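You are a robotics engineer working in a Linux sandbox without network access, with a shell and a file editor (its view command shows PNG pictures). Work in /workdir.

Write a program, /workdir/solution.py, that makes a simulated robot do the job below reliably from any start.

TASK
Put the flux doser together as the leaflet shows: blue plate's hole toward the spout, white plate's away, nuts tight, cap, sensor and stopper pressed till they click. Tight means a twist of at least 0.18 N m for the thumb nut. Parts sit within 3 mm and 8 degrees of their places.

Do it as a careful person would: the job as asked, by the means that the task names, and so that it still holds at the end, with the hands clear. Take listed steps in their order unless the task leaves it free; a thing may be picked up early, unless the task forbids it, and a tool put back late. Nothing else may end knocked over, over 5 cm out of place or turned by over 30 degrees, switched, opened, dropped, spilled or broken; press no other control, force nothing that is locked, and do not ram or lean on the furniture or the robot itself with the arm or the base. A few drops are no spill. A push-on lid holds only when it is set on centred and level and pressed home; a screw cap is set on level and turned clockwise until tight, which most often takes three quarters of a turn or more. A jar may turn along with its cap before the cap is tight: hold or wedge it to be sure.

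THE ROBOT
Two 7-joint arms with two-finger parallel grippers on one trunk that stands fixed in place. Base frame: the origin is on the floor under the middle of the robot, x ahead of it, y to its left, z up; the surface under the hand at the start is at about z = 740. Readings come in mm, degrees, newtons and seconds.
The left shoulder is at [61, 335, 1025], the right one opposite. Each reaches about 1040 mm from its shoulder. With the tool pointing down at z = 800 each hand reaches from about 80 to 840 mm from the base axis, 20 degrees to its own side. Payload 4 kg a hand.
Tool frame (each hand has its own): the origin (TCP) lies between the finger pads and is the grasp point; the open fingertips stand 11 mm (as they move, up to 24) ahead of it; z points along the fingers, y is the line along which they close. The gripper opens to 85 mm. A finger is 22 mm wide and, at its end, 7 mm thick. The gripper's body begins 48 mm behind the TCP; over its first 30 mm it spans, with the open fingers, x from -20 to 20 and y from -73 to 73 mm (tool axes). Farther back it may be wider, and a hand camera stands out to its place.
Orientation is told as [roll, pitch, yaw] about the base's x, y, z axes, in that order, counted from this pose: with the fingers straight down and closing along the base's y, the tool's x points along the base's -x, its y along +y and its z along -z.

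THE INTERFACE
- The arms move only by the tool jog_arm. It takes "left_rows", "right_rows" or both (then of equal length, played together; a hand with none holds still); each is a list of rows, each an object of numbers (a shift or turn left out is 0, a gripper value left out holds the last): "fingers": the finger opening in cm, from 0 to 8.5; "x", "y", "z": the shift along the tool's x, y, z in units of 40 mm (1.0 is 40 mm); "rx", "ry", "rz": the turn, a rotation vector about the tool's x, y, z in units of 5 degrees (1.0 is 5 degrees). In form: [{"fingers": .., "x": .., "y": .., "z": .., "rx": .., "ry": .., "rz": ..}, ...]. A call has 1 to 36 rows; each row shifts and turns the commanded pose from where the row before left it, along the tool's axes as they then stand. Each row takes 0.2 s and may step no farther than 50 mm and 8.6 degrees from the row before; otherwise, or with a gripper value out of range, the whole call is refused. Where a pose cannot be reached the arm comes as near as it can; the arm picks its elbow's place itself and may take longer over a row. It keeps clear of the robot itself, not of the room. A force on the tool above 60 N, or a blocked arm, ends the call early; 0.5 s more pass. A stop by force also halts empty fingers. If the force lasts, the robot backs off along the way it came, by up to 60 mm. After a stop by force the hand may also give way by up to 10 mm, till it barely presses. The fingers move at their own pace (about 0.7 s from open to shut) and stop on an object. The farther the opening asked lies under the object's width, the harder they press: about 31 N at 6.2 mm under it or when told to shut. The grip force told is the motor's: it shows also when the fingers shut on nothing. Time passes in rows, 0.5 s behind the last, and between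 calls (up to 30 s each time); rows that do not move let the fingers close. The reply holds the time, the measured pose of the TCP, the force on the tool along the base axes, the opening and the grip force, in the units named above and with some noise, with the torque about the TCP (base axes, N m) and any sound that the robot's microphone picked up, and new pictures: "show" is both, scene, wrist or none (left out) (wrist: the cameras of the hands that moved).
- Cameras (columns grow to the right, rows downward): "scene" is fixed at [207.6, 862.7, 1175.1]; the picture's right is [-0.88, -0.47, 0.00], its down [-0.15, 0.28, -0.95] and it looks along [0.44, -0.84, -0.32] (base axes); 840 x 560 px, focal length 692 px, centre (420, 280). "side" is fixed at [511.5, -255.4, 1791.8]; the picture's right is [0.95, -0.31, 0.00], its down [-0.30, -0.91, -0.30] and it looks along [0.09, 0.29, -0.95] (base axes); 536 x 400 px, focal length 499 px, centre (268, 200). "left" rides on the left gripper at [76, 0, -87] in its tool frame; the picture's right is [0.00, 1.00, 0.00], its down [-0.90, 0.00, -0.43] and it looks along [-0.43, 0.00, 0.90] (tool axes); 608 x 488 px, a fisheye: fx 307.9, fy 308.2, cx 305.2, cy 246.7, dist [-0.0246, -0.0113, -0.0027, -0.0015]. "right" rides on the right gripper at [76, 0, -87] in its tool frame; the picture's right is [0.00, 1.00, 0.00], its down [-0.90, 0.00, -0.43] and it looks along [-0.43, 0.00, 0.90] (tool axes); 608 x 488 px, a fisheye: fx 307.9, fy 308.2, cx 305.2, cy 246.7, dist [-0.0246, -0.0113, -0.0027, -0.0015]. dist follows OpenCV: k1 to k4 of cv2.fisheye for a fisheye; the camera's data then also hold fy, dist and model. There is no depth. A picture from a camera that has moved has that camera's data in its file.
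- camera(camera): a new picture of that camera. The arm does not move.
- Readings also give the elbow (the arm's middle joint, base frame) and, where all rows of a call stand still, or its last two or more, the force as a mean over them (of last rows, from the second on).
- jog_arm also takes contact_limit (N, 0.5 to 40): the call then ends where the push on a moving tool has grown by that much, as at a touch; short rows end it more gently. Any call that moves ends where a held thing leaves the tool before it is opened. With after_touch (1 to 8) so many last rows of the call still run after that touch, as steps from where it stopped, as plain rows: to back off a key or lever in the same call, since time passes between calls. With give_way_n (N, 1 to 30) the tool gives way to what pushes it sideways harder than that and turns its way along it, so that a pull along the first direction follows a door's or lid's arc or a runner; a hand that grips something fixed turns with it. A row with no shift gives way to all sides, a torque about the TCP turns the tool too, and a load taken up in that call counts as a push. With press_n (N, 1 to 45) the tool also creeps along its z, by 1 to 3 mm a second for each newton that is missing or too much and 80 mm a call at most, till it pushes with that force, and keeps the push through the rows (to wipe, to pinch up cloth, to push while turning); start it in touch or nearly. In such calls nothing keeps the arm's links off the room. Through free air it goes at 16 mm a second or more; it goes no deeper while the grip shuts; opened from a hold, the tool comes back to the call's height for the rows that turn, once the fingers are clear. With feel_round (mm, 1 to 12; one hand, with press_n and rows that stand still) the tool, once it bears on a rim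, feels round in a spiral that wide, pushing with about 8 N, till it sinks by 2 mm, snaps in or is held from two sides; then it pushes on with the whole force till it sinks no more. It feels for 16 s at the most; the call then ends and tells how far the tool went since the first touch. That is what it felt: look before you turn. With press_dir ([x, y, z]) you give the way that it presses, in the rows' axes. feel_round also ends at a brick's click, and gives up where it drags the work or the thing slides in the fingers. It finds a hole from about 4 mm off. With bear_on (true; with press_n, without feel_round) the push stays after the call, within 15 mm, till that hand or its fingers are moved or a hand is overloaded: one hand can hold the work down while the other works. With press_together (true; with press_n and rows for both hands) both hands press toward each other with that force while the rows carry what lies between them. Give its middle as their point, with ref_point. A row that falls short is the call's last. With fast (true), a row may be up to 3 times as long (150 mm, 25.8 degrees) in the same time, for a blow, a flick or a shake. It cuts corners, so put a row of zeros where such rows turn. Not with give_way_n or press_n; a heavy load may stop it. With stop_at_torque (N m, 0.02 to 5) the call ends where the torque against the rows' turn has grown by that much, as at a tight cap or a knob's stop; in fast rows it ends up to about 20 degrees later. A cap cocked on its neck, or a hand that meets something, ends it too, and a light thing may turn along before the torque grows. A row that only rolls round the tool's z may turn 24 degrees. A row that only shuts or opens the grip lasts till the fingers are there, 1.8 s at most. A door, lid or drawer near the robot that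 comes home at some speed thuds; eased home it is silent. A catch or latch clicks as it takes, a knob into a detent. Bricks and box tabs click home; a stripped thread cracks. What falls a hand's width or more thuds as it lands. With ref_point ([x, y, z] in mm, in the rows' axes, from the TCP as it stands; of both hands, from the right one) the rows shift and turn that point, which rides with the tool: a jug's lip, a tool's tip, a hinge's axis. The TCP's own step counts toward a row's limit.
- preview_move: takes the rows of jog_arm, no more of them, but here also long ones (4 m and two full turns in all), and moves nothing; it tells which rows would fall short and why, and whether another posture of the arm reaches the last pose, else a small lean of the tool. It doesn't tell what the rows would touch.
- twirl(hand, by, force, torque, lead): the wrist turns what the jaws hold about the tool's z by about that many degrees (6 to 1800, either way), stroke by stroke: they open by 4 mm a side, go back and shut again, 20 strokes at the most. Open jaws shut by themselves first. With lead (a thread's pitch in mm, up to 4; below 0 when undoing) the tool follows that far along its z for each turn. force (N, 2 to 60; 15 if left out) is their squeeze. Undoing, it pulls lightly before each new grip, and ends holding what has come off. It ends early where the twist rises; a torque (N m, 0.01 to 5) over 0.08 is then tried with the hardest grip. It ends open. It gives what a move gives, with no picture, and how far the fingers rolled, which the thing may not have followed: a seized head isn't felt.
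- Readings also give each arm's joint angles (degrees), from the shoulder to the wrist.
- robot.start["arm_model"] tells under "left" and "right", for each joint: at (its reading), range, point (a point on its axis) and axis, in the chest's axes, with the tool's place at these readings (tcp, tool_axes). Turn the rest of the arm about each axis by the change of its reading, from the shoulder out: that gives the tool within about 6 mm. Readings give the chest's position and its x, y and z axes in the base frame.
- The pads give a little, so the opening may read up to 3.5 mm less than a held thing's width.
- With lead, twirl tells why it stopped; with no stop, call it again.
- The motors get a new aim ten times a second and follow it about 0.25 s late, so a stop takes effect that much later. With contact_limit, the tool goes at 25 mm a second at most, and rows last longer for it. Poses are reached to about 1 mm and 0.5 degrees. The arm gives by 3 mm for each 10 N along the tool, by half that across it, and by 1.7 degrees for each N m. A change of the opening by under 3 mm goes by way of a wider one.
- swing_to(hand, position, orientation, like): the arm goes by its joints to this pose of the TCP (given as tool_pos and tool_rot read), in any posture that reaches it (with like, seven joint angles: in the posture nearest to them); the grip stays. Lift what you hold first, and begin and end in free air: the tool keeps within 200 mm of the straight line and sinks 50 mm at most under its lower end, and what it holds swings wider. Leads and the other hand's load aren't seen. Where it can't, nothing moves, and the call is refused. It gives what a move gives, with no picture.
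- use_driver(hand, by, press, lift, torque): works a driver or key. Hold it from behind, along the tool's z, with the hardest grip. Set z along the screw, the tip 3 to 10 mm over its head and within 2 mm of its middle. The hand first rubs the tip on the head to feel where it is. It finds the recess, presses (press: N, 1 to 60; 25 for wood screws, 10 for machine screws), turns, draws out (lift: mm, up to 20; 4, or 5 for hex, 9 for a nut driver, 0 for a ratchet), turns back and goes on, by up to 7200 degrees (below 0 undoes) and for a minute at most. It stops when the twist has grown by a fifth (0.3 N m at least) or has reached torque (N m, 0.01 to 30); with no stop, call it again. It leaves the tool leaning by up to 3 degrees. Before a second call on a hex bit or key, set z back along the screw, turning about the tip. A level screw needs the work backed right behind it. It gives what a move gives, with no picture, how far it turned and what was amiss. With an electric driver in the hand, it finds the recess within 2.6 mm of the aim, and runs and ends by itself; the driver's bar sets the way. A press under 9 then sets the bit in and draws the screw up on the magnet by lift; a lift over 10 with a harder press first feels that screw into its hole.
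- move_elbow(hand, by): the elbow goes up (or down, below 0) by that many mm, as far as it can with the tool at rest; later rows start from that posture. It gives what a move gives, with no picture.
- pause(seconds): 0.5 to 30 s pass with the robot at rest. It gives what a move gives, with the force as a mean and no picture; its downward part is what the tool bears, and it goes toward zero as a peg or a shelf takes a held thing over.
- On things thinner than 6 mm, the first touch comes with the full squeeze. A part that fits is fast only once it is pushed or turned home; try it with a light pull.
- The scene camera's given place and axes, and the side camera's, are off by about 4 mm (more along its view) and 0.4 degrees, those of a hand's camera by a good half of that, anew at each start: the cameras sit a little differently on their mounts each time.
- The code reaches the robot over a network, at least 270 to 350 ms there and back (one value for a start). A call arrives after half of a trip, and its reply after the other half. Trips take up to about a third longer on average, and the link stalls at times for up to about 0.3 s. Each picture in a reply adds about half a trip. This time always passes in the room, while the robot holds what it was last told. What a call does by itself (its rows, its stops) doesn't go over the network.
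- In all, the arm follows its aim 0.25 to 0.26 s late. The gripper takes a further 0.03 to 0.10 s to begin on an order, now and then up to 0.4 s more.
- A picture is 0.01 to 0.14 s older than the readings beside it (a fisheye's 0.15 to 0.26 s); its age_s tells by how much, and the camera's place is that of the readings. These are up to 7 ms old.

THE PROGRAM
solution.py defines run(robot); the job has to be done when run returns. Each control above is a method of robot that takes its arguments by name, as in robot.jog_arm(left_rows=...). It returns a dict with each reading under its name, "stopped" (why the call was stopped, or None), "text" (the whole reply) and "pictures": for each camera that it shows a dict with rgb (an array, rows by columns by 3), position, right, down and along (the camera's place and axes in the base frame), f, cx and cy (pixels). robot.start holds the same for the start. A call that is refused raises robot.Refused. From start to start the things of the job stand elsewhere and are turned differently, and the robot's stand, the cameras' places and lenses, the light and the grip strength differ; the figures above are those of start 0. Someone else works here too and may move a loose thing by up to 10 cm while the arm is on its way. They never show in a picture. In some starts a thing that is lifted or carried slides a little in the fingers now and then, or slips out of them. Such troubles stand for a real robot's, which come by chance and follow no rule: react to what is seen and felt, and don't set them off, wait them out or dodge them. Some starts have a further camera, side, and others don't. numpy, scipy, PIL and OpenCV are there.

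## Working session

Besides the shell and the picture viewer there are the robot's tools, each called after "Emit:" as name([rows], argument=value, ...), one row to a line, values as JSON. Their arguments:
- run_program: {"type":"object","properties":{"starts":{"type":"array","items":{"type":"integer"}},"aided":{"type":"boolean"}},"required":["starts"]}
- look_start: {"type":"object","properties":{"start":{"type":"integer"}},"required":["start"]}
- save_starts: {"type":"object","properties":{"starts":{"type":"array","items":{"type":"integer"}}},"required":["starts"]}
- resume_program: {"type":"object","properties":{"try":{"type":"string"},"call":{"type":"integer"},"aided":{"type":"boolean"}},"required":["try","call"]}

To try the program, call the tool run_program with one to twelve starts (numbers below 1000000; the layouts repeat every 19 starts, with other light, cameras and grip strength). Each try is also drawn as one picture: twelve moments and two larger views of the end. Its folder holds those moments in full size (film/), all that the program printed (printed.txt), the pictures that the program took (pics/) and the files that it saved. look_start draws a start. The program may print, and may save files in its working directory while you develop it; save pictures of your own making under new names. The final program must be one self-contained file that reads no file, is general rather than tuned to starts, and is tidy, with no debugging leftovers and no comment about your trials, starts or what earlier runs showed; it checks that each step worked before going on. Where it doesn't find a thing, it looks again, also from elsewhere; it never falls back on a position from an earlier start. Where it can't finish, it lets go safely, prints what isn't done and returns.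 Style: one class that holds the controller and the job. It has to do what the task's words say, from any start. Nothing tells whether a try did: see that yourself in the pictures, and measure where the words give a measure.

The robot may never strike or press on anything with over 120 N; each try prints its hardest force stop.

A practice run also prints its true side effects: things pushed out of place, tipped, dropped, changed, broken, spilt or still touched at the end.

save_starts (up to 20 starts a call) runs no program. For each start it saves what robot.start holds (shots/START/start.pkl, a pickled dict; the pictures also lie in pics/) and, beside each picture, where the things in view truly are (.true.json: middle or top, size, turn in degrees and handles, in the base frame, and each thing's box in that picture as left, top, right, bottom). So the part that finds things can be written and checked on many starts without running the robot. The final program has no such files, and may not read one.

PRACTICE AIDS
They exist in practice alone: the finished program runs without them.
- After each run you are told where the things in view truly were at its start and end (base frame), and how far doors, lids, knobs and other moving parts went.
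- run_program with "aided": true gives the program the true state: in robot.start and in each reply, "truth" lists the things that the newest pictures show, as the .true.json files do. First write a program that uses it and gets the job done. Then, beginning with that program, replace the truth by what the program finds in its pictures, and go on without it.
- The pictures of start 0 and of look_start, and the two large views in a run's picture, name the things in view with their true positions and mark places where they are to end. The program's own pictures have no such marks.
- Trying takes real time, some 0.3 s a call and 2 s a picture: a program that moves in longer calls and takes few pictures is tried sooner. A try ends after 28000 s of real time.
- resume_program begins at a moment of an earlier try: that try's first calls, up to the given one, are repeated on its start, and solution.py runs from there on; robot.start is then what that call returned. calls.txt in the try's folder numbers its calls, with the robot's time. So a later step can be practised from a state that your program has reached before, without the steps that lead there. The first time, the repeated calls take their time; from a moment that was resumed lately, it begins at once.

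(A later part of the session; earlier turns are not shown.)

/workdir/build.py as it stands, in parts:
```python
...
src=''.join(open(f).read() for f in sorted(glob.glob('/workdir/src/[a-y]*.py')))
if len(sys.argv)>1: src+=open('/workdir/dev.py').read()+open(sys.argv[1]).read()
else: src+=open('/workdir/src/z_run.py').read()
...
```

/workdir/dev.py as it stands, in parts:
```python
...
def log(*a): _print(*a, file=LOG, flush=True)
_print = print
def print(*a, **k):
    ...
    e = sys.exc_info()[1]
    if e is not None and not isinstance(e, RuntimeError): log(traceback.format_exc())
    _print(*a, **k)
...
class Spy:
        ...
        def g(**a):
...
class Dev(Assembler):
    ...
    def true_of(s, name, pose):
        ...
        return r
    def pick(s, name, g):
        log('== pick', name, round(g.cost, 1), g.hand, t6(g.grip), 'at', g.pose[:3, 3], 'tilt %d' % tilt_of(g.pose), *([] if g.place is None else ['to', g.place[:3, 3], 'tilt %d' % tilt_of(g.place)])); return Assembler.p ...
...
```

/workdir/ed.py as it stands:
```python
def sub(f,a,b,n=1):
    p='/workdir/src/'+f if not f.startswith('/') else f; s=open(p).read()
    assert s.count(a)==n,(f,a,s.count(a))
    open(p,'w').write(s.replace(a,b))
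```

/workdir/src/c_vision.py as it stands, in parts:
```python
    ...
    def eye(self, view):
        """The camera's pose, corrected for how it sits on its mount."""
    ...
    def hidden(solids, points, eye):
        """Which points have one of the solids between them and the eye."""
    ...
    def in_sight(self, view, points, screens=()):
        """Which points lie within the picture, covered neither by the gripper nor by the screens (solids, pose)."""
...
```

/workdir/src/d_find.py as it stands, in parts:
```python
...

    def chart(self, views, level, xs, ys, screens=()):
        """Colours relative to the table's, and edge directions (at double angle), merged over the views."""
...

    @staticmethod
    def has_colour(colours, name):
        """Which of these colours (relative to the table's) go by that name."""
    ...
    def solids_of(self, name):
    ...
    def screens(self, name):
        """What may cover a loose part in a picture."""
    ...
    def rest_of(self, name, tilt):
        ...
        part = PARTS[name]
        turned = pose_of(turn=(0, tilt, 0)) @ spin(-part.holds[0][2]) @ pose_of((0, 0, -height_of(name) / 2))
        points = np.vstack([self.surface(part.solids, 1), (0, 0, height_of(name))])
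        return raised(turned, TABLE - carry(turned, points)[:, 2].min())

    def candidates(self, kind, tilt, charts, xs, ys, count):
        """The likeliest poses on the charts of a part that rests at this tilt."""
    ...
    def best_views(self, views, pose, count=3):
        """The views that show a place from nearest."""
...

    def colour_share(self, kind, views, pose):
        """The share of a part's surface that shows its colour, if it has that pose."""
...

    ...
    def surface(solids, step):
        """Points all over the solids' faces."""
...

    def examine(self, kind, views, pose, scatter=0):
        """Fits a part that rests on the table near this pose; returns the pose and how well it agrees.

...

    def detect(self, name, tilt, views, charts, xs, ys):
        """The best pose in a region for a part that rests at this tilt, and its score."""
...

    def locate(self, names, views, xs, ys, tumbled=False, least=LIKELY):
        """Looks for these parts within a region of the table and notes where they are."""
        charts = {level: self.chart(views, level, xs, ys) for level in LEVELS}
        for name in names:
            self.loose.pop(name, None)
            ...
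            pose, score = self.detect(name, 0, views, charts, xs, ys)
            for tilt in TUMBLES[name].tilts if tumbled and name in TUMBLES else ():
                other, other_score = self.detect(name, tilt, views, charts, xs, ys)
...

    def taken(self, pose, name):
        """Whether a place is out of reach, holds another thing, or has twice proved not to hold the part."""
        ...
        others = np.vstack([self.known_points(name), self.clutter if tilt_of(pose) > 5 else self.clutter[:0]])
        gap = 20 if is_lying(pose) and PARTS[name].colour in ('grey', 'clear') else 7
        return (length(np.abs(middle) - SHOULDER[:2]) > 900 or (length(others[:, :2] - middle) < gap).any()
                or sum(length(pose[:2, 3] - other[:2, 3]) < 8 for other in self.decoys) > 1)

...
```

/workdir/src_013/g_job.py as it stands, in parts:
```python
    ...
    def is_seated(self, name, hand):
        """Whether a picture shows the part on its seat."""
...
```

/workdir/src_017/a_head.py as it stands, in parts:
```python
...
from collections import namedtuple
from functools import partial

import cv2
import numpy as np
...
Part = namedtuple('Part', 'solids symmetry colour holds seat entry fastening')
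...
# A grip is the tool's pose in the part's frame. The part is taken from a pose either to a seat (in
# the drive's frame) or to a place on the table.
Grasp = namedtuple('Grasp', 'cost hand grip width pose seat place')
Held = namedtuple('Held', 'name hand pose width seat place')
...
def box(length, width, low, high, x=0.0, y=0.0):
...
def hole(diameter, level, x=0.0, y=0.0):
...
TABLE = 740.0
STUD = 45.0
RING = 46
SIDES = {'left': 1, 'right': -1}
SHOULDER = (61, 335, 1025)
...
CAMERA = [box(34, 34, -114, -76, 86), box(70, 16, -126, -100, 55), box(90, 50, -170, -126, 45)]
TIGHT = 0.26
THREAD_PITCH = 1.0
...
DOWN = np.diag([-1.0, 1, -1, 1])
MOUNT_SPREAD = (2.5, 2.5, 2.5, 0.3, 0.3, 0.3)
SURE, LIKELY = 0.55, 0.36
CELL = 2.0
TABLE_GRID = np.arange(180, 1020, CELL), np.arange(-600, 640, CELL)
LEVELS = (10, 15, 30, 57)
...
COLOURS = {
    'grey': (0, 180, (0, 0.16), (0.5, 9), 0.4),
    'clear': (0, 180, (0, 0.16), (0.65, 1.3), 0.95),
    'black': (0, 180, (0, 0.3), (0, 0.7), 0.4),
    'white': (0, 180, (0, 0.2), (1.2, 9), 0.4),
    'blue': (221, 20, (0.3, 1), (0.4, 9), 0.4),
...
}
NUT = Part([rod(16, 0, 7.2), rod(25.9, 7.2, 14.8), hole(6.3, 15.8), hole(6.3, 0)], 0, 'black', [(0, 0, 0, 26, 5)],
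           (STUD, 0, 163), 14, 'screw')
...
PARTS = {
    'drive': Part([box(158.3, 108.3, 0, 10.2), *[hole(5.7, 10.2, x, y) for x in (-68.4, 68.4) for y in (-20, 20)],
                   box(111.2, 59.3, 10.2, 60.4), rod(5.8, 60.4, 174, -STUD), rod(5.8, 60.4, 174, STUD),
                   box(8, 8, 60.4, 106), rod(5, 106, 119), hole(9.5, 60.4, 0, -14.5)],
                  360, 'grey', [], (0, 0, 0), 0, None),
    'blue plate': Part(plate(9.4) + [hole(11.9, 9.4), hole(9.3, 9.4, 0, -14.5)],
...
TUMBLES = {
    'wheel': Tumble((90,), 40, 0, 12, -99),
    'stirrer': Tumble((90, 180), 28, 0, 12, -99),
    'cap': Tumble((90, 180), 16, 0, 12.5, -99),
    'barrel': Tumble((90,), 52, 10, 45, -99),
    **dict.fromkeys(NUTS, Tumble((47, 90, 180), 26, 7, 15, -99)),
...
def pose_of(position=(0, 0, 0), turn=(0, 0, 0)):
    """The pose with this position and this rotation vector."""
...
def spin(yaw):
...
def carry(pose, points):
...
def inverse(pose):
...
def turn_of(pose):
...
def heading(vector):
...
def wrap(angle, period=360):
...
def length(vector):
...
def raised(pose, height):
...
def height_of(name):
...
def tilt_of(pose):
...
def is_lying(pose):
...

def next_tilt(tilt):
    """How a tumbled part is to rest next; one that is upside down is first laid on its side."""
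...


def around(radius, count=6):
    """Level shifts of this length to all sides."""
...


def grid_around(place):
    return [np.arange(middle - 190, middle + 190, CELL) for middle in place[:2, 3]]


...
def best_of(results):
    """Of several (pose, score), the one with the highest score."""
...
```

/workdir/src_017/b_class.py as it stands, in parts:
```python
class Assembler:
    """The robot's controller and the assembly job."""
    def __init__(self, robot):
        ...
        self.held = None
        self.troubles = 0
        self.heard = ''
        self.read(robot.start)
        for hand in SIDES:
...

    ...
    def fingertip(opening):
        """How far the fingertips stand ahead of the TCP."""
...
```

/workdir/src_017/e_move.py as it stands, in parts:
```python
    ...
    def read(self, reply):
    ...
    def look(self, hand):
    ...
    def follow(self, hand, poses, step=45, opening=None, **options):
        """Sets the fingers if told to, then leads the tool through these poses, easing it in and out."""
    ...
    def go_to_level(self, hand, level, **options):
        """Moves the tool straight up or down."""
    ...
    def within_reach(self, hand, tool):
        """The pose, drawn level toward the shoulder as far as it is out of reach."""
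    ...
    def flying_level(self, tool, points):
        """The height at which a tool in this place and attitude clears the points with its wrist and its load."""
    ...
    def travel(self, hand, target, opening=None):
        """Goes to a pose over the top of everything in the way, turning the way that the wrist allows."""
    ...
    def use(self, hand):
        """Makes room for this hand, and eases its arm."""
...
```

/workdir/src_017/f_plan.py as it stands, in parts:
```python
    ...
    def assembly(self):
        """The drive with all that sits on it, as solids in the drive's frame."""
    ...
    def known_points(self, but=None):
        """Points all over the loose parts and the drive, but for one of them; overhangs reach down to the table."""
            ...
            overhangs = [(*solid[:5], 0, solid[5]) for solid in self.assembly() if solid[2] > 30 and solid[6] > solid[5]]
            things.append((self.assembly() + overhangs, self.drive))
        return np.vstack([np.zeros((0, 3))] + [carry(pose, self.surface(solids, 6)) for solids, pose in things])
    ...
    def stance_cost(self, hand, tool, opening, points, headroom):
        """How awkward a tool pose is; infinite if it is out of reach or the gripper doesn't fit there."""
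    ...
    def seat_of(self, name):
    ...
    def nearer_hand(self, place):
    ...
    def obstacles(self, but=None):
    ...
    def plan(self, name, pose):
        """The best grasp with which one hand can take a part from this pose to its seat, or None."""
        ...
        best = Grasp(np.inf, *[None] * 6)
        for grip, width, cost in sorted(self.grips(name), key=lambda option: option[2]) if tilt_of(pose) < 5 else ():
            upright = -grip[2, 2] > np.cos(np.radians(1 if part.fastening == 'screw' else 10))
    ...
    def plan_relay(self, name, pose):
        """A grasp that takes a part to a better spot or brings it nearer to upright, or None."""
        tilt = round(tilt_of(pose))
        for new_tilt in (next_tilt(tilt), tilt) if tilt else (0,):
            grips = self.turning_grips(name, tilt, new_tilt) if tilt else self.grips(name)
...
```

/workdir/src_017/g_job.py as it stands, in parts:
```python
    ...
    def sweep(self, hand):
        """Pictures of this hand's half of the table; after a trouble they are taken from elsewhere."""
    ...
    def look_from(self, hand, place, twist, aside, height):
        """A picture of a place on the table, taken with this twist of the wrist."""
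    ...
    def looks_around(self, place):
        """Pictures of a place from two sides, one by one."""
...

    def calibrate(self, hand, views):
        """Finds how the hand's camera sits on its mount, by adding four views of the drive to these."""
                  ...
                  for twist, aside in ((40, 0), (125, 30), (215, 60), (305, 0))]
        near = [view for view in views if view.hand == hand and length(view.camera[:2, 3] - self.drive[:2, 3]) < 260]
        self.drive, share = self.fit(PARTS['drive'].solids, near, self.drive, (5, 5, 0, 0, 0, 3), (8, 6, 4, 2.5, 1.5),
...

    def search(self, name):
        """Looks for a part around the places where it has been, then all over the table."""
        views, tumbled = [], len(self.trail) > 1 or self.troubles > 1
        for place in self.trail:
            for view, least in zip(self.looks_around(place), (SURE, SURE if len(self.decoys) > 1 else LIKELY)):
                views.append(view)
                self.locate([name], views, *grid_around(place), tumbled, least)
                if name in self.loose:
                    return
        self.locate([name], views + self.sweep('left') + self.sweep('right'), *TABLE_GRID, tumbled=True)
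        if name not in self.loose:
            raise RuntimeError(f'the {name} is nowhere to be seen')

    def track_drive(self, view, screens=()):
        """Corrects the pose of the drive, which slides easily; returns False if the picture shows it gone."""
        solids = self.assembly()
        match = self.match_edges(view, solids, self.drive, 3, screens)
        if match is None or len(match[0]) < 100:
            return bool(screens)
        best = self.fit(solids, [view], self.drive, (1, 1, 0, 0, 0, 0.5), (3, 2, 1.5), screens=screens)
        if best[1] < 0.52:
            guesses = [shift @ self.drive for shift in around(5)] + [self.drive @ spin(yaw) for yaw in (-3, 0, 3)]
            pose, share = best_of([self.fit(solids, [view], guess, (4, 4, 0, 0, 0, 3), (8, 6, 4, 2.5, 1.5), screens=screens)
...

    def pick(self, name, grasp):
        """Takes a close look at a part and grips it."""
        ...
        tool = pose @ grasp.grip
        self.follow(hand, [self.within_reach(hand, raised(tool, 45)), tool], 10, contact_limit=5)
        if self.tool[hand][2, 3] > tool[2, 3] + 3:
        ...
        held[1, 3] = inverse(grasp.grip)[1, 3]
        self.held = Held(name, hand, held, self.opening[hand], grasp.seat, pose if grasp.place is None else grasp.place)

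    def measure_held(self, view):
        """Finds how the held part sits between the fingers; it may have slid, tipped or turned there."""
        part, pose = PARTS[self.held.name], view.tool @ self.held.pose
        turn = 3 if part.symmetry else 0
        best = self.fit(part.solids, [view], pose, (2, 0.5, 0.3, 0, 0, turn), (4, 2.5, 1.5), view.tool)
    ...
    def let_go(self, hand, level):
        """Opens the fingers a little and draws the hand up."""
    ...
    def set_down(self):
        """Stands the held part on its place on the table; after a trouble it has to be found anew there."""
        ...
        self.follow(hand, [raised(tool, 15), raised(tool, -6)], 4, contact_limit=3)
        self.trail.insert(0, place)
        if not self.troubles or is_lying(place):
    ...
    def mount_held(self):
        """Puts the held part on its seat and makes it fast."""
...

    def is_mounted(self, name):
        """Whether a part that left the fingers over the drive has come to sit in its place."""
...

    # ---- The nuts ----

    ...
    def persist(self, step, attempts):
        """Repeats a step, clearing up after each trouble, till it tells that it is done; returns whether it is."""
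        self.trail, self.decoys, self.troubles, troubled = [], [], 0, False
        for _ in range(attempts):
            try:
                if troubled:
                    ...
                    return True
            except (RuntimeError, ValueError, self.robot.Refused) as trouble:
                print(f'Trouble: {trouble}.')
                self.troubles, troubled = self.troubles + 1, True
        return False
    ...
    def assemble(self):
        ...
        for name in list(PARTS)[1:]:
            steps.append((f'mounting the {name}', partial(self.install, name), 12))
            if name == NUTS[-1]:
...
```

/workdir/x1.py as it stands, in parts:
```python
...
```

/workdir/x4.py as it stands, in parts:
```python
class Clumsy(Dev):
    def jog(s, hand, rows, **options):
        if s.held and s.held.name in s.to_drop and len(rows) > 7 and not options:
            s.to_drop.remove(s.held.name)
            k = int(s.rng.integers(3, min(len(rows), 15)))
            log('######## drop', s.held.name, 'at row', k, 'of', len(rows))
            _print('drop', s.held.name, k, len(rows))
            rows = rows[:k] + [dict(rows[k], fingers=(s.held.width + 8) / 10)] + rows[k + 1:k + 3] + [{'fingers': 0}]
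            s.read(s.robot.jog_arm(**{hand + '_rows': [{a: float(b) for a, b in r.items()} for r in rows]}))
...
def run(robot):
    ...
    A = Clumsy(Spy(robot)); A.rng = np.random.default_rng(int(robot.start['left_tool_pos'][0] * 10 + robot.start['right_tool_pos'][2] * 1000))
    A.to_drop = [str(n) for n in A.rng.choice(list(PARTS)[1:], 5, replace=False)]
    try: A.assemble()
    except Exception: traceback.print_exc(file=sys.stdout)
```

```bash
cd /workdir && export OMP_NUM_THREADS=1 OPENBLAS_NUM_THREADS=1 && python3 - <<'E'
from ed import sub
f='a_head.py'
sub(f,'''TIGHT = 0.26''','''SPOUT = box(13, 24, 0, 52, 0, -42)
TIGHT = 0.26''')
sub(f,'SURE, LIKELY = 0.55, 0.36','CERTAIN, SURE, LIKELY = 0.7, 0.55, 0.36')
sub(f,'''def next_tilt(tilt):''','''def resting_tilts(name):
    return 0, *(TUMBLES[name].tilts if name in TUMBLES else ())


def next_tilt(tilt):''')
sub(f,'''def around(radius''','''def turned(name, pose, turn):
    """A part's pose after a turn about its middle."""
    middle = carry(pose, (0, 0, height_of(name) / 2))
    return pose_of(middle, turn) @ pose_of(-middle) @ pose


def around(radius''')
f='d_find.py'
sub(f,'''        turned = pose_of(turn=(0, tilt, 0))''','''        pose = pose_of(turn=(0, tilt, 0))''')
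sub(f,'''raised(turned, TABLE - carry(turned, points)''','''raised(pose, TABLE - carry(pose, points)''')
s=open('src/'+f).read()
a=s.index('    def examine(self'); b=s.index('    def detect(self')
s=s[:a]+'''    def rate(self, name, views, pose, share):
        """How well a pose agrees with the pictures: the share of its outline, cut if it is off-colour or hidden."""
        part = PARTS[name]
        points = carry(pose, self.surface(part.solids, 8))
        showing = np.mean([self.in_sight(view, points, self.screens(name)).mean() for view in views] or 0)
        return share * min(1, self.colour_share(name, views, pose) / COLOURS[part.colour][4]) ** 2 * min(1, showing / 0.4)

    def examine(self, name, views, pose, scatter=0):
        """Fits a part near this pose, at its height and tilt; returns the pose and how well it agrees.

        If it agrees poorly, the fit is also tried from guesses that lie off by the scatter.
        """
        part, solids = PARTS[name], self.solids_of(name)
        views, lying = self.best_views(views, pose), is_lying(pose)
        spread = (4, 4, 0, 0, 0, 10 if lying else 6 if part.symmetry else 0)
        fit = partial(self.fit, solids, views, spread=spread, axes=np.eye(4), screens=self.screens(name))
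        best = fit(pose)
        if scatter and best[1] < 0.72:
            best = best_of([best] + [fit(shift @ pose) for shift in around(scatter)])
        if part.symmetry == 360:
            ways = [self.fit(part.solids[-1:], views, way, (0.7, 0.7, 0, 0, 0, 0), (2.5, 1.5), screens=[(solids, way)])
                    for way in (best[0], best[0] @ spin(180))]
            best = fit(best_of(ways)[0], reaches=(4, 2.5, 1.5))
        if lying:
            best = best_of([best] + [fit(turned(name, best[0], (0, 0, yaw))) for yaw in (90, 180, 270)])
        return best[0], self.rate(name, views, *best)

    def examine_freely(self, name, views, pose):
        """Like examine, for a part that may lean on something."""
        views = self.best_views(views, pose, 4)
        fit = partial(self.fit, PARTS[name].solids, views, spread=(6, 6, 6, 10, 10, 10), reaches=(9, 6, 4, 2.5, 1.5),
                      axes=np.eye(4), screens=self.screens(name))
        pose, _ = best_of([fit(pose)] + [fit(turned(name, pose, shift[:3, 3])) for shift in around(20)])
        pose, share = best_of([fit(pose)] + [fit(shift @ pose) for shift in around(height_of(name) / 2, 4)])
        if not PARTS[name].symmetry:
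            pose = pose @ spin(heading(-pose[2]))
        return pose, self.rate(name, views, pose, share)

'''+s[b:]
s=s.replace('''        charts = {level: self.chart(views, level, xs, ys) for level in LEVELS}
        for name in names:''','''        charts = {level: self.chart(views, level, xs, ys, self.screens(names[0])) for level in LEVELS}
        for name in names:''')
s=s.replace('''for tilt in TUMBLES[name].tilts if tumbled and name in TUMBLES else ():''','''for tilt in resting_tilts(name)[1:] if tumbled else ():''')
s=s.replace('''    def taken(self''','''    def detect_stray(self, name, views):
        """The best pose for a part that has fallen into its place, onto the drive or against it, and its score."""
        grid, seat = grid_around(self.drive, 150), self.seat_of(name)
        top = max(solid[6] for solid in self.assembly() if solid[3] > 30)
        groups = [[raised(seat, height) for height in range(0, PARTS[name].entry, 3)]]
        for floor in (0, PARTS['drive'].solids[0][6], top):
            charts = {level: self.chart(views, floor + level, *grid, self.screens(name)) for level in LEVELS}
            for tilt in resting_tilts(name):
                poses = [raised(pose, floor) for pose in self.candidates(name, tilt, charts, *grid, 30)
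                         if self.is_at_drive(pose) and not self.is_decoy(pose)]
                groups.append(poses[:4])
        found = [best_of([self.examine(name, views, pose) for pose in group]) for group in groups if group]
        found.sort(key=lambda result: -result[1])
        leaning = [self.examine_freely(name, views, pose) for pose, _ in found[:4]]
        self.ranking = found, leaning
        return best_of(found + [(pose, score - 0.05) for pose, score in leaning])

    def is_at_drive(self, pose):
        return length(pose[:2, 3] - self.drive[:2, 3]) < 125

    def is_decoy(self, pose):
        return sum(length(pose[:2, 3] - other[:2, 3]) < 8 for other in self.decoys) > 1

    def taken(self''')
s=s.replace('''                or sum(length(pose[:2, 3] - other[:2, 3]) < 8 for other in self.decoys) > 1)''','''                or self.is_decoy(pose))''')
open('src/'+f,'w').write(s)
sub('a_head.py','''def grid_around(place):
    return [np.arange(middle - 190, middle + 190, CELL) for middle in place[:2, 3]]''','''def grid_around(place, span=190):
    return [np.arange(middle - span, middle + span, CELL) for middle in place[:2, 3]]''')
E
cat > t40.py <<'E'
from t37 import *
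import sys
def show(A,name,V,t,tag):
    t0=time.time(); p,s=A.detect_stray(name,V)
    err=lambda p:(carry(p,(0,15.5*(name=='holder'),height_of(name)/2))-t['centre']).round()
    print(tag,len(V),'true',carry(inverse(A.drive),t['centre']).round(),t.get('tilt'),'%.0fs'%(time.time()-t0),'=> %.2f'%s,err(p),'tilt %.0f'%tilt_of(p))
    for l in A.ranking: print('     ',' | '.join('%.2f e%d t%d'%(s,length(err(p)),tilt_of(p)) for p,s in l[:6]))
if __name__=='__main__':
  for i in map(int,sys.argv[1:]):
    c=CASES[i]; A,V,ns,t=case(*c); name=c[2]
    V=[v for v in V if length(v.camera[:2,3]-A.drive[:2,3])<170 and v.opening>80][:6]
    show(A,name,V,t,c)
E
(python3 t40.py 0 1 2 3 4 5 6 > o1.txt 2>&1 & python3 t40.py 7 8 9 11 12 13 > o2.txt 2>&1; wait); cat o1.txt o2.txt
```

```text
(92, 146, 'cap', 152) 2 true [ -1.  -0. 120.] 0 8s => 0.66 [-0.  1. -2.] tilt 0
      0.66 e2 t0 | 0.42 e22 t0 | 0.40 e21 t89 | 0.28 e21 t180
      0.62 e3 t17 | 0.54 e22 t17 | 0.46 e21 t100 | 0.46 e22 t154
(92, 281, 'stopper', 330) 6 true [ -7.  -1. 170.] 140 26s => 0.53 [-1.  0.  1.] tilt 142
      0.37 e6 t0 | 0.29 e5 t108 | 0.20 e7 t0
      0.49 e5 t26 | 0.58 e1 t141 | 0.38 e4 t3
(93, 120, 'stirrer', 134) 2 true [-31.   4. 106.] 20 19s => 0.56 [ -9.  39. -18.] tilt 92
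      0.54 e38 t89 | 0.48 e110 t89 | 0.45 e100 t89 | 0.38 e30 t0 | 0.35 e105 t0 | 0.35 e38 t180
      0.61 e43 t92 | 0.42 e111 t85 | 0.33 e103 t84 | 0.41 e35 t12
(93, 144, 'barrel', 150) 2 true [  24. -280.   27.] 0 16s => 0.58 [210.  -1.  12.] tilt 89
      0.58 e207 t89 | 0.57 e210 t89 | 0.52 e223 t89 | 0.30 e200 t0 | 0.30 e200 t0 | 0.28 e220 t0
      0.63 e207 t89 | 0.63 e210 t89 | 0.62 e221 t89 | 0.30 e200 t3
(94, 80, 'housing', 90) 2 true [-60.  -7.  76.] 22 13s => 0.58 [ -1.  31. -61.] tilt 9
      0.53 e62 t0 | 0.51 e62 t0 | 0.50 e65 t0 | 0.46 e78 t0
      0.32 e66 t13 | 0.32 e66 t13 | 0.63 e68 t9 | 0.61 e75 t8
(96, 153, 'barrel', 166) 2 true [-48.   4. 122.] 0 16s => 0.64 [ 1.  0. -2.] tilt 0
      0.64 e2 t0 | 0.55 e150 t89 | 0.55 e144 t89 | 0.44 e115 t89 | 0.36 e96 t0 | 0.36 e119 t0
      0.66 e2 t0 | 0.65 e149 t88 | 0.66 e146 t88 | 0.60 e117 t88
(97, 288, 'second nut', 330) 6 true [ 19. -51.  25.] 90 33s => 0.55 [  1.   0. -14.] tilt 47
      0.55 e14 t47 | 0.53 e4 t47 | 0.45 e8 t0 | 0.45 e121 t89 | 0.44 e17 t0 | 0.42 e121 t89
      0.52 e5 t52 | 0.53 e4 t49 | 0.55 e8 t5 | 0.37 e124 t99
(98, 205, 'first nut', 246) 6 true [ 15.  27. 171.] 180 35s => 0.59 [ 0. -0.  0.] tilt 179
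      0.48 e1 t180 | 0.35 e185 t89 | 0.30 e154 t89 | 0.28 e95 t47 | 0.27 e74 t89 | 0.25 e128 t0
      0.64 e0 t178 | 0.42 e182 t86 | 0.18 e154 t86 | 0.30 e92 t59
(99, 88, 'housing', 94) 2 true [ 0.  0. 78.] 0 13s => 0.70 [-0.  0. -1.] tilt 0
      0.70 e1 t0 | 0.70 e0 t0 | 0.44 e71 t0 | 0.03 e87 t0
      0.72 e1 t1 | 0.72 e1 t1 | 0.46 e66 t9 | 0.51 e83 t20
(95, 92, 'housing', 105) 3 true [117.  19.  12.] 167 18s => 0.78 [ 1.  1. -0.] tilt 14
      0.51 e4 t0 | 0.51 e7 t0 | 0.28 e66 t0 | 0.02 e198 t0
      0.83 e1 t14 | 0.83 e1 t14 | 0.32 e51 t18 | 0.02 e195 t19
(90, 355, 'sensor', 400) 6 true [40. 65. 10.] 93 30s => 0.61 [-0.  0. -1.] tilt 90
      0.61 e1 t89 | 0.46 e9 t89 | 0.23 e32 t0 | 0.23 e21 t0 | 0.01 e190 t0 | 0.00 e175 t0
      0.50 e1 t90 | 0.00 e34 t94 | 0.00 e43 t18 | 0.34 e18 t17
(100, 50, 'blue plate', 95) 6 true [ 53. -95.   5.] 180 32s => 0.89 [-0.  0. -0.] tilt 0
      0.89 e0 t0 | 0.36 e10 t0 | 0.26 e60 t0 | 0.01 e181 t0
      0.89 e1 t0 | 0.89 e1 t0 | 0.28 e55 t8 | 0.01 e176 t11
(91, 242, 'second nut', 283) 6 true [-99. 126.  14.] 143 37s => 0.45 [176.  84.   9.] tilt 90
      0.45 e195 t89 | 0.41 e199 t89 | 0.30 e204 t46 | 0.30 e185 t0 | 0.27 e246 t46 | 0.26 e185 t180
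      0.39 e192 t87 | 0.33 e190 t92 | 0.16 e195 t25 | 0.24 e186 t2
```

```bash
cd /workdir && export OMP_NUM_THREADS=1 OPENBLAS_NUM_THREADS=1 && python3 - <<'E'
from ed import sub
f='d_find.py'
s=open('src/'+f).read()
a=s.index('    def examine_freely(self'); b=s.index('    def detect(self')
s=s[:a]+'''    def examine_freely(self, name, views, pose):
        """Like examine, for a part that may lean on something."""
        views = self.best_views(views, pose, 4)
        pose, share = self.fit(PARTS[name].solids, views, pose, (6, 6, 6, 10, 10, 10), (9, 6, 4, 2.5, 1.5),
                               screens=self.screens(name))
        if not PARTS[name].symmetry:
            pose = pose @ spin(heading(-pose[2]))
        return pose, self.rate(name, views, pose, share)

'''+s[b:]
a=s.index('    def detect_stray(self'); b=s.index('    def is_at_drive(self')
s=s[:a]+'''    def detect_stray(self, name, views):
        """The best pose for a part that has fallen into its place, onto the drive or against it, and its score."""
        part, grid, dice = PARTS[name], grid_around(self.drive, 150), np.random.default_rng(self.troubles)
        tumbles = name in TUMBLES and part.colour not in PLAIN
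        guesses = [raised(self.seat_of(name), height) for height in range(0, part.entry, 7)]
        for floor in (0, LEDGE, max(solid[6] for solid in self.assembly() if solid[3] > 30)):
            charts = {level: self.chart(views, floor + level, *grid, self.screens(name)) for level in LEVELS}
            for tilt in resting_tilts(name) if tumbles else (0,):
                poses = self.candidates(name, tilt, charts, *grid, 30)
                guesses += [raised(pose, floor) for pose in poses if self.is_at_drive(pose) and not self.is_decoy(pose)][:4]
        found, polished = [self.examine_freely(name, views, pose) for pose in guesses], []
        while found and len(polished) < 3:
            best = best_of(found)
            found = [other for other in found if length(other[0][:3, 3] - best[0][:3, 3]) > 20]
            for turn in [12, 70 if tumbles else 12] * 15:
                guess = pose_of(dice.normal(0, 2 + part.solids[0][3] / 8, 3)) @ turned(name, best[0], dice.normal(0, turn, 3))
                best = best_of([best, self.examine_freely(name, views, guess)])
            polished.append(best)
        self.ranking = [polished]
        return best_of(polished)

'''+s[b:]
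s=s.replace("PARTS[name].colour in ('grey', 'clear')","PARTS[name].colour in PLAIN")
open('src/'+f,'w').write(s)
sub('a_head.py','''NUT = Part(''','''PLAIN = ('grey', 'clear')
NUT = Part(''')
sub('a_head.py','''STUD = 45.0
''','''STUD = 45.0
LEDGE = 10.2
''')
sub('a_head.py','''Part([box(158.3, 108.3, 0, 10.2), *[hole(5.7, 10.2, x, y) for x in (-68.4, 68.4) for y in (-20, 20)],
                   box(111.2, 59.3, 10.2, 60.4)''','''Part([box(158.3, 108.3, 0, LEDGE), *[hole(5.7, LEDGE, x, y) for x in (-68.4, 68.4) for y in (-20, 20)],
                   box(111.2, 59.3, LEDGE, 60.4)''')
E
(python3 t40.py 0 1 2 3 4 5 > o1.txt 2>&1 & python3 t40.py 6 7 8 9 11 12 > o2.txt 2>&1; wait); cat o1.txt o2.txt
```

```text
(92, 146, 'cap', 152) 2 true [ -1.  -0. 120.] 0 13s => 0.67 [-1.  0.  0.] tilt 1
      0.67 e1 t1 | 0.64 e24 t145
(92, 281, 'stopper', 330) 6 true [ -7.  -1. 170.] 140 26s => 0.47 [-2. -4.  8.] tilt 37
      0.47 e9 t36
(93, 120, 'stirrer', 134) 2 true [-31.   4. 106.] 20 21s => 0.48 [ -11. -146. -102.] tilt 37
      0.48 e178 t37 | 0.46 e18 t74 | 0.38 e96 t3
(93, 144, 'barrel', 150) 2 true [  24. -280.   27.] 0 21s => 0.33 [189. -63.  11.] tilt 7
      0.33 e222 t17 | 0.33 e199 t7 | 0.30 e225 t0
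(94, 80, 'housing', 90) 2 true [-60.  -7.  76.] 22 18s => 0.62 [ -1.  37. -67.] tilt 12
      0.62 e76 t11 | 0.53 e62 t1 | 0.60 e73 t13
(96, 153, 'barrel', 166) 2 true [-48.   4. 122.] 0 21s => 0.65 [ 1.  0. -2.] tilt 1
      0.65 e2 t0 | 0.51 e97 t29 | 0.39 e120 t12
(97, 288, 'second nut', 330) 6 true [ 19. -51.  25.] 90 42s => 0.72 [ 0. -1. -2.] tilt 87
      0.72 e2 t86 | 0.47 e131 t98 | 0.39 e114 t95
(98, 205, 'first nut', 246) 6 true [ 15.  27. 171.] 180 45s => 0.64 [ 0. -0.  0.] tilt 179
      0.64 e0 t178 | 0.63 e6 t0 | 0.42 e167 t94
(99, 88, 'housing', 94) 2 true [ 0.  0. 78.] 0 22s => 0.73 [-0.  0. -2.] tilt 2
      0.73 e2 t1 | 0.48 e11 t8 | 0.72 e1 t1
(95, 92, 'housing', 105) 3 true [117.  19.  12.] 167 25s => 0.83 [ 1.  1. -0.] tilt 14
      0.83 e1 t14 | 0.52 e50 t12 | 0.47 e216 t22
(90, 355, 'sensor', 400) 6 true [40. 65. 10.] 93 46s => 0.60 [-0.  0. -2.] tilt 93
      0.60 e2 t93 | 0.43 e12 t86 | 0.41 e20 t62
(100, 50, 'blue plate', 95) 6 true [ 53. -95.   5.] 180 33s => 0.89 [-1.  1. -1.] tilt 0
      0.89 e1 t0 | 0.38 e40 t1 | 0.31 e41 t10
```

```bash
cd /workdir && export OMP_NUM_THREADS=1 OPENBLAS_NUM_THREADS=1 && python3 - <<'E'
from ed import sub
f='d_find.py'
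s=open('src/'+f).read()
a=s.index('    def locate(self'); b=s.index('    def is_at_drive(self')
s=s[:a]+'''    def locate(self, names, views, xs, ys, least=LIKELY):
        """Looks for these parts, upright, within a region of the table and notes where they are."""
        charts = self.charts(names[0], views, xs, ys)
        for name in names:
            self.loose.pop(name, None)
        for name in sorted(names, key=lambda name: name == 'barrel'):
            pose, score = self.detect(name, 0, views, charts, xs, ys)
            if score > least:
                self.loose[name] = pose
        return charts

    def detect_resting(self, name, tilts, views, xs, ys):
        """Like detect, for a part that rests at any of these tilts."""
        charts = self.charts(name, views, xs, ys)
        found = [self.detect(name, tilt, views, charts, xs, ys) for tilt in tilts]
        return best_of([(pose, score - 0.05 * bool(tilt)) for tilt, (pose, score) in zip(tilts, found)])

    def detect_stray(self, name, views):
        """Like detect, for a part that has fallen into its place, onto the drive or against it."""
        part, grid, dice = PARTS[name], grid_around(self.drive, 150), np.random.default_rng(self.troubles)
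        tumbles = name in TUMBLES and part.colour not in PLAIN
        guesses = [raised(self.seat_of(name), height) for height in range(0, part.entry, 7)]
        for floor in (0, LEDGE, max(solid[6] for solid in self.assembly() if solid[3] > 30)):
            charts = self.charts(name, views, *grid, floor)
            for tilt in resting_tilts(name) if tumbles else (0,):
                poses = self.candidates(name, tilt, charts, *grid, 30)
                guesses += [raised(pose, floor) for pose in poses if self.is_at_drive(pose) and not self.is_decoy(pose)][:4]
        found, polished = [self.examine_freely(name, views, pose) for pose in guesses], []
        while found and len(polished) < 4:
            best = best_of(found)
            found = [other for other in found if length(carry(other[0], (0, 0, 20)) - carry(best[0], (0, 0, 20))) > 18]
            for turn in [12, 70 if tumbles else 12] * 12:
                guess = turned(name, best[0], dice.normal(0, turn, 3))
                guess[:3, 3] += dice.normal(0, 2 + part.solids[0][3] / 8, 3)
                best = best_of([best, self.examine_freely(name, views, guess)])
            polished.append(best)
        self.ranking = [polished]
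        pose, score = best_of(polished)
        if is_standing(pose):
            pose = pose_of((*pose[:2, 3], TABLE), (0, 0, heading(pose[:, 0])))
        return pose, score - 0.1

'''+s[b:]
s=s.replace('''    @staticmethod
    def has_colour(''','''    def charts(self, name, views, xs, ys, floor=0):
        """The charts on which to look for a part that rests this high over the table."""
        return {level: self.chart(views, floor + level, xs, ys, self.screens(name)) for level in LEVELS}

    @staticmethod
    def has_colour(''').replace('def chart(self, views, level, xs, ys, screens=()):','def chart(self, views, level, xs, ys, screens):')
s=s.replace('def candidates(self, kind,','def candidates(self, name,').replace('def colour_share(self, kind,','def colour_share(self, name,')
import re
s=re.sub(r'\bkind\b','name',s)
open('src/'+f,'w').write(s)
sub('a_head.py','CERTAIN, SURE, LIKELY = 0.7, 0.55, 0.36','SURE, FAIR, LIKELY = 0.55, 0.46, 0.36')
sub('a_head.py','''def resting_tilts(name):''','''def is_standing(pose):
    return tilt_of(pose) < 5 and pose[2, 3] < TABLE + 4


def resting_tilts(name):''')
sub('a_head.py','''# the drive's frame) or to a place on the table.''','''# the drive's frame) or to a place on the table; with no width it is dragged there.''')
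sub('b_class.py','''        self.troubles = 0
''','''        self.troubles = 0
        self.handled = False
''')
f='f_plan.py'
sub(f,'things.append((self.assembly() + overhangs, self.drive))','things.append((self.assembly() + overhangs + [SPOUT], self.drive))')
sub(f,'if tilt_of(pose) < 5 else ():','if is_standing(pose) else ():')
sub(f,'''        tilt = round(tilt_of(pose))
''','''        tilt = min(resting_tilts(name), key=lambda tilt: abs(tilt - tilt_of(pose)))
''')
s=open('src/'+f).read()
s+='''
    def plan_drag(self, name, pose):
        """A way to drag a part into the open with the closed fingertips on its top, or None."""
        points, body = self.obstacles(name), carry(pose, self.surface(PARTS[name].solids, 4))
        others = cKDTree(np.vstack([points, self.clutter])[:, :2])
        ways = [pose[:2, 2], -pose[:2, 2]] if is_lying(pose) else [shift[:2, 3] for shift in around(1, 12)]
        shift = max((way * far for way in ways for far in (45, 80)), key=lambda shift: -length(shift) / 2 + sum(
            others.query(body[:, :2] + share * shift)[0].min() for share in (0.2, 0.5, 1)))
        shift, options = pose_of((*shift, 0)), []
        for x, y in {hold[:2] for hold in PARTS[name].holds} if body[:, 2].min() < TABLE + 2 * LEDGE else ():
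            spot = carry(pose, (x, y, height_of(name) / 2))
            spot[2] = body[length(body[:, :2] - spot[:2]) < 28, 2].max()
            for hand, yaw, lean in product(SIDES, range(0, 360, 20), (0, 15, -15, 30, -30)):
                tool = pose_of(spot, (0, 0, yaw)) @ DOWN @ pose_of(turn=(0, lean, 0)) @ pose_of((0, 0, -self.fingertip(0)))
                cost = abs(lean) / 3 + sum(self.stance_cost(hand, stance, 0, points, 15) for stance in (tool, shift @ tool))
                if cost < np.inf:
                    options.append(Grasp(cost, hand, inverse(pose) @ tool, 0, pose, None, shift @ pose))
        return min(options, key=lambda option: option.cost, default=None)
'''
open('src/'+f,'w').write(s)
sub('a_head.py','from functools import partial\n','from functools import partial\nfrom itertools import product\n')
f='g_job.py'
s=open('src/'+f).read()
a=s.index('    def calibrate(self'); b=s.index('        near = [view')
s=s[:a]+'''    def looks_at_drive(self, hand):
        return [self.look_from(hand, self.drive, twist, aside, 215)
                for twist, aside in ((40, 0), (125, 30), (215, 60), (305, 0))]

    def calibrate(self, hand, views):
        """Finds how the hand's camera sits on its mount, by adding views of the drive to these."""
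        views += self.looks_at_drive(hand)
'''+s[b:]
a=s.index('    def search(self'); b=s.index('    def track_drive(self')
s=s[:a]+'''    def search(self, name):
        """Looks for a part around the places where it has been, then all over the table and the drive."""
        fallen = self.handled or self.troubles > 1
        tilts = resting_tilts(name) if fallen else (0,)
        at_drive = fallen and any(map(self.is_at_drive, self.trail))
        views = self.looks_at_drive(self.nearer_hand(self.drive)) if at_drive else []
        views += [view for place in self.trail if length(place[:2, 3] - self.drive[:2, 3]) > 50
                  for view in self.looks_around(place)]
        found = [self.detect_resting(name, tilts, views, *grid_around(place)) for place in self.trail]
        if at_drive:
            found.append(self.detect_stray(name, views))
        if best_of(found)[1] < (SURE if len(self.decoys) > 1 else FAIR):
            views += self.sweep('left') + self.sweep('right')
            found.append(self.detect_resting(name, resting_tilts(name), views, *TABLE_GRID))
        if best_of(found)[1] < FAIR and not at_drive:
            found.append(self.detect_stray(name, views + self.looks_at_drive(self.nearer_hand(self.drive))))
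        pose, score = best_of(found)
        if score < LIKELY:
            raise LookupError(f'the {name} is nowhere to be seen')
        self.loose[name] = pose

'''+s[b:]
a=s.index('    def pick(self'); b=s.index('        self.follow(hand, [self.within_reach(hand, raised(tool, 45))')
s=s[:a]+'''    def inspect(self, name, grasp, opening):
        """Takes a close look at a part from above its grasp; returns its pose."""
        self.use(grasp.hand)
        self.travel(grasp.hand, raised(grasp.pose @ grasp.grip, 65), opening)
        view = self.look(grasp.hand)
        pose, score = self.examine(name, [view], grasp.pose, 4)
        # Which side is up shows only from aside; the camera of a leaning hand looks straight down.
        if self.troubles and 180 in resting_tilts(name) and not is_lying(pose) and abs(view.tool[2, 0]) < 0.3:
            other, other_score = self.examine(name, [view], pose @ pose_of((0, 0, height_of(name)), (0, 180, 0)), 4)
            pose, score = best_of([(pose, score), (other, other_score + 0.025 * other[2, 2])])
        self.trail = [self.loose.pop(name)]
        if score < LIKELY:
            self.decoys.append(grasp.pose)
            raise RuntimeError(f'the {name} is not where it was')
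        if length(turn_of(inverse(grasp.pose) @ pose)) > 20 or length(pose[:3, 3] - grasp.pose[:3, 3]) > 12:
            self.loose[name] = pose
            raise RuntimeError(f'the {name} lies differently than it seemed')
        return pose

    def drag(self, name, grasp):
        """Drags a part over the table under the closed fingertips; it has to be found anew there."""
        hand = grasp.hand
        tool = self.inspect(name, grasp, 0) @ grasp.grip
        self.handled = True
        if not self.follow(hand, [raised(tool, 20), raised(tool, -18)], 6, contact_limit=3):
            raise RuntimeError(f'the fingertips missed the {name}')
        self.follow(hand, [grasp.place @ inverse(grasp.pose) @ self.tool[hand]], 7, press_n=6)
        self.trail = [grasp.place]
        self.let_go(hand, self.tool[hand][2, 3] + 50)

    def pick(self, name, grasp):
        """Grips a part, and draws it off the drive if it lies there."""
        hand = grasp.hand
        pose = self.inspect(name, grasp, grasp.width + 18)
        tool = pose @ grasp.grip
'''+s[b:]
s=s.replace('''        self.held = Held(name, hand, held, self.opening[hand], grasp.seat, pose if grasp.place is None else grasp.place)
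''','''        self.held = Held(name, hand, held, self.opening[hand], grasp.seat, pose if grasp.place is None else grasp.place)
        self.handled = True
        if self.is_at_drive(pose) and not is_standing(pose):
            if self.go_to_level(hand, self.flying_level(tool, self.known_points()), step=12, contact_limit=10):
                raise RuntimeError(f'the {name} is caught on the drive')
''')
s=s.replace("self.trail.insert(0, place)","self.trail = [place]")
a=s.index('    def is_mounted(self'); b=s.index('    # ---- The nuts')
s=s[:a]+'''    def is_seated(self, name, pose):
        """Whether a part in this pose is as good as mounted; a nut only has to be on its stud."""
        part, miss = PARTS[name], inverse(self.seat_of(name)) @ pose
        askew = wrap(heading(miss[:, 0]), part.symmetry) if part.symmetry else 0
        return (part.fastening != 'click' and length(miss[:2, 3]) < 2.5 and tilt_of(miss) < 4 and abs(askew) < 5
                and miss[2, 3] < (8 if part.fastening == 'screw' else 2.5))

    def install(self, name):
        """Takes a part to its seat or, if no hand can, to a better spot; returns whether it is mounted."""
        if name not in self.loose:
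            self.search(name)
        pose = self.loose[name]
        if self.is_seated(name, pose):
            del self.loose[name]
        else:
            grasp = self.plan(name, pose) or self.plan_relay(name, pose) or self.plan_drag(name, pose)
            if grasp is None:
                self.trail = [self.loose.pop(name)]
                self.decoys += self.trail
                raise RuntimeError(f'the {name} cannot be gripped where it lies')
            if not grasp.width:
                self.drag(name, grasp)
                return False
            self.pick(name, grasp)
            if grasp.seat is None:
                self.set_down()
                return False
            self.mount_held()
        self.built.append(name)
        return True

'''+s[b:]
s=s.replace('''        self.trail, self.decoys, self.troubles, troubled = [], [], 0, False
        for _ in range(attempts):
            try:''','''        self.trail, self.decoys, self.troubles, self.handled, troubled = [], [], 0, False, False
        while attempts > 0:
            attempts -= 1
            try:''')
s=s.replace('''            except (RuntimeError, ValueError, self.robot.Refused) as trouble:
                print(f'Trouble: {trouble}.')
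''','''            except (RuntimeError, LookupError, ValueError, self.robot.Refused) as trouble:
                print(f'Trouble: {trouble}.')
                attempts -= 4 * isinstance(trouble, LookupError)
''')
s=s.replace("partial(self.install, name), 12)","partial(self.install, name), 15)")
open('src/'+f,'w').write(s)
E
cat > t41.py <<'E'
from t40 import *
for i in map(int,sys.argv[1:]):
    c=CASES[i]; A,V,ns,t=case(*c); name=c[2]
    V=[v for v in V if length(v.camera[:2,3]-A.drive[:2,3])<170 and v.opening>80][:6]
    p,s=A.detect_stray(name,V); pickle.dump(p,open(f'/tmp/stray{i}.pkl','wb'))
    err=(carry(p,(0,15.5*(name=='holder'),height_of(name)/2))-t['centre']).round()
    st=pickle.load(open(sorted(glob.glob(f'runs/017_start{c[0]}/state_*.pkl'),key=lambda f:int(f.split('_')[-1][:-4]))[0],'rb')); A.clutter,A.leaflet=st['clutter'],st['leaflet']
    t0=time.time(); g=A.plan(name,p) or A.plan_relay(name,p); d=A.plan_drag(name,p)
    f=lambda g: g and (round(g.cost),g.hand,'lean %.0f'%tilt_of(g.pose@g.grip@DOWN),g.place is not None and (g.place[:3,3]-g.pose[:3,3]).round())
    print(c,'%.2f'%s,err,'tilt %.0f'%tilt_of(p),'seated',A.is_seated(name,p),f(g),'drag',f(d),'%.0fs'%(time.time()-t0))
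E
(python3 t41.py 0 1 5 8 9 > o1.txt 2>&1 & python3 t41.py 6 7 11 12 > o2.txt 2>&1; wait); cat o1.txt o2.txt
```

```text
(92, 146, 'cap', 152) 0.57 [-1.  0.  0.] tilt 1 seated False (0, 'right', 'lean 1', array([-126.,   -2., -113.])) drag None 2s
(92, 281, 'stopper', 330) 0.41 [-2. -3.  6.] tilt 28 seated False (11, 'right', 'lean 28', array([-127.,   16., -163.])) drag None 2s
(96, 153, 'barrel', 166) 0.57 [ 1. -0. -2.] tilt 1 seated False (0, 'right', 'lean 1', array([ -10., -128.,  -93.])) drag None 1s
(99, 88, 'housing', 94) 0.61 [-0.  0. -1.] tilt 2 seated True (14, 'right', 'lean 2', array([ -28., -171.,  -71.])) drag None 1s
(95, 92, 'housing', 105) 0.73 [ 1.  1. -0.] tilt 14 seated False (4, 'left', 'lean 14', array([-138.,   -2.,   -6.])) drag (0, 'left', 'lean 0', array([22., 39.,  0.])) 8s
(97, 288, 'second nut', 330) 0.56 [-0. -1. -0.] tilt 99 seated False None drag (27, 'left', 'lean 30', array([-78., -14.,   0.])) 6s
(98, 205, 'first nut', 246) 0.54 [ 0. -0.  0.] tilt 179 seated False (54, 'left', 'lean 31', array([  26.,  135., -166.])) drag None 4s
(90, 355, 'sensor', 400) 0.50 [ 0.  1. -2.] tilt 87 seated False None drag None 3s
(100, 50, 'blue plate', 95) 0.79 [-1.  1. -0.] tilt 0 seated False None drag (0, 'left', 'lean 0', array([-40.,  69.,   0.])) 6s
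```

```bash
cd /workdir && export OMP_NUM_THREADS=1 OPENBLAS_NUM_THREADS=1 && python3 - <<'E'
from ed import sub
sub('d_find.py','''            found = [other for other in found if length(carry(other[0], (0, 0, 20)) - carry(best[0], (0, 0, 20))) > 18]
''','''            found = [other for other in found if length(carry(other[0], ends) - carry(best[0], ends)).max() > 14]
''')
sub('d_find.py','''        found, polished = [self''','''        ends = np.outer((0, height_of(name)), (0, 0, 1))
        found, polished = [self''')
f='f_plan.py'
s=open('src/'+f).read()
a=s.index('    def plan_drag(self')
s=s[:a]+'''    def plan_drag(self, name, pose):
        """A way to drag a part into the open with the closed fingertips on its top, or None."""
        points, body = self.obstacles(name), carry(pose, self.surface(PARTS[name].solids, 4))
        if body[:, 2].min() > TABLE + 2 * LEDGE:
            return None
        others = cKDTree(np.vstack([points, self.clutter])[:, :2])
        if is_lying(pose):
            spots = np.outer((0.25, 0.5, 0.75), (0, 0, height_of(name)))
            ways = [pose[:2, 2], -pose[:2, 2]] if height_of(name) > 20 else [pose[:2, 1], -pose[:2, 1], pose[:2, 2], -pose[:2, 2]]
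        else:
            spots = [(x, y, 0) for x, y in {hold[:2] for hold in PARTS[name].holds}]
            ways = [shift[:2, 3] for shift in around(1, 12)]
        shift = max((way * far for way in ways for far in (45, 80)), key=lambda shift: -length(shift) / 2 + sum(
            others.query(body[:, :2] + share * shift)[0].min() for share in (0.2, 0.5, 1)))
        shift, options = pose_of((*shift, 0)), []
        leans = [np.zeros(3)] + [lean[:3, 3] for angle in (14, 28) for lean in around(angle, 8)]
        for spot, hand, yaw, lean in product(carry(pose, spots), SIDES, range(0, 360, 30), leans):
            top = body[length(body[:, :2] - spot[:2]) < 28, 2].max()
            tool = pose_of((*spot[:2], top), lean) @ spin(yaw) @ DOWN @ pose_of((0, 0, -self.fingertip(0)))
            cost = length(lean) / 3 + length(spot - body.mean(0)) / 5 + self.stance_cost(hand, tool, 0, points, 15)
            if cost < np.inf and self.stance_cost(hand, shift @ tool, 0, points, 15) < np.inf:
                options.append(Grasp(cost, hand, inverse(pose) @ tool, 0, pose, None, shift @ pose))
        return min(options, key=lambda option: option.cost, default=None)
'''
open('src/'+f,'w').write(s)
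E
(python3 t41.py 1 6 > o1.txt 2>&1 & python3 t41.py 11 12 > o2.txt 2>&1; wait); cat o1.txt o2.txt
```

```text
(92, 281, 'stopper', 330) 0.41 [-2. -3.  6.] tilt 28 seated False (11, 'right', 'lean 28', array([-127.,   16., -163.])) drag None 2s
(97, 288, 'second nut', 330) 0.56 [-0. -1. -0.] tilt 99 seated False None drag (19, 'left', 'lean 28', array([-78., -14.,   0.])) 15s
(90, 355, 'sensor', 400) 0.50 [ 0.  1. -2.] tilt 87 seated False None drag (15, 'right', 'lean 28', array([  6., -44.,   0.])) 7s
(100, 50, 'blue plate', 95) 0.79 [-1.  1. -0.] tilt 0 seated False None drag (3, 'left', 'lean 0', array([-40.,  69.,   0.])) 10s
```

```bash
cd /workdir && export OMP_NUM_THREADS=1 OPENBLAS_NUM_THREADS=1 && cat t2.py; python3 - <<'E'
from ed import sub
f='/workdir/dev.py'
sub(f,'''    def pick(s, name, g):''','''    def detect_stray(s, name, views):
        r = Assembler.detect_stray(s, name, views)
        log('   stray@%d' % s.robot.n, name, '%.2f' % r[1], *([] if r[0] is None else [carry(inverse(s.drive), r[0][:3, 3]).round(), 'tilt %d' % tilt_of(r[0]), s.true_of(name, r[0])]))
        return r
    def drag(s, name, g):
        log('== drag', name, round(g.cost, 1), g.hand, 'at', g.pose[:3, 3], 'tilt %d' % tilt_of(g.pose), 'to', g.place[:3, 3]); return Assembler.drag(s, name, g)
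    def pick(s, name, g):''')
sub(f,"not isinstance(e, RuntimeError)","type(e) not in (RuntimeError, LookupError)")
sub('/workdir/x1.py',"    except Exception","    except Timeout: print('timeout')\n    except Exception")
sub('/workdir/x4.py',"    except Exception","    except Timeout: print('timeout')\n    except Exception")
s=open('x4.py').read()
s=s.replace("and len(rows) > 7 and not options:","and len(rows) > 7 and not options and s.held.seat is not None:").replace("k = int(s.rng.integers(3, min(len(rows), 15)))","k = len(rows) - int(s.rng.integers(2, 7))").replace("[1:], 5,","[1:], 4,").replace("1700","1900")
s=s.replace("            _print('drop', s.held.name, k, len(rows))\n","")
open('x5.py','w').write(s)
E
(python3 t2.py $(seq 19 28) > o1.txt 2>&1 & python3 t2.py $(seq 29 37) > o2.txt 2>&1; wait); cat o1.txt o2.txt | cut -c1-220
```

```text
from off import *
import sys
xs,ys=TABLE_GRID
for n in map(int,sys.argv[1:]):
    A,V,P=calibrated(n); t0=time.time()
    vs=[v for t,v in V if t!='drive']
    mount=A.mount; A.mount={h:np.eye(4) for h in SIDES}
    ex=A.examine; log={}
    def examine(k,v,p,s=0):
        r=ex(k,v,p,s); log.setdefault(k,[]).append(r[1]); return r
    A.examine=examine
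    charts=A.locate(['drive','white plate'],vs,xs,ys,least=.2)
    A.drive=A.loose.pop('drive'); A.map_clutter(charts[10],xs,ys); nl=len(A.leaflet)
    A.mount=mount; log.pop('white plate'); vs=[v for t,v in V]
    A.drive=ex('drive',vs,A.drive,4)[0]
    A.map_clutter(A.locate(list(PARTS)[1:],vs,xs,ys)[10],xs,ys); first={k:max(l) for k,l in log.items()}
    print('leaf',nl//30,len(A.leaflet)//30,end=' ')
    P['second nut']=P['first nut']
    out=[]
    for k in PARTS:
        p=A.drive if k=='drive' else A.loose.get(k)
        e=99 if p is None else min(length(p[:2,3]-t[:2,3]) for t in P[k])
        ok=e<3 and any(length(p[:2,3]-t[:2,3])<3 and (not PARTS[k].symmetry or abs(wrap(turn_of(inverse(t)@p)[2],PARTS[k].symmetry))<3) for t in P[k])
        if not ok or first.get(k,0)<.55: out.append('%s %s%.2f e%.1f'%(k[:4],'' if ok else 'MISS ',first.get(k,0),e))
    t1=time.time()
    pickle.dump({k:v for k,v in A.__dict__.items() if k not in('robot','examine')},open(f'/tmp/state{n}.pkl','wb'))
    pl=[]
    for k in list(PARTS)[1:]:
        if k not in A.loose: continue
        g=A.plan(k,A.loose[k])
        if g is None:
            r=A.plan_relay(k,A.loose[k])
            pl.append('%s:%s'%(k[:4],'RELAY %s%d w%d lean%d %s'%(r.hand[0],r.cost,r.width,np.degrees(np.arccos(-r.grip[2,2]))+.5,r.place[:2,3].astype(int)) if r else 'NONE'))
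        elif g.cost>25: pl.append('%s:%s%d'%(k[:4],g.hand[0],g.cost))
        A.built.append(k);del A.loose[k]
    print(n,', '.join(out),'|',', '.join(pl),int(t1-t0),int(time.time()-t1),flush=True)
Still running in the background as job /tmp/bash_jobs.1000/25c5deaa88bb (pid 7529).
```

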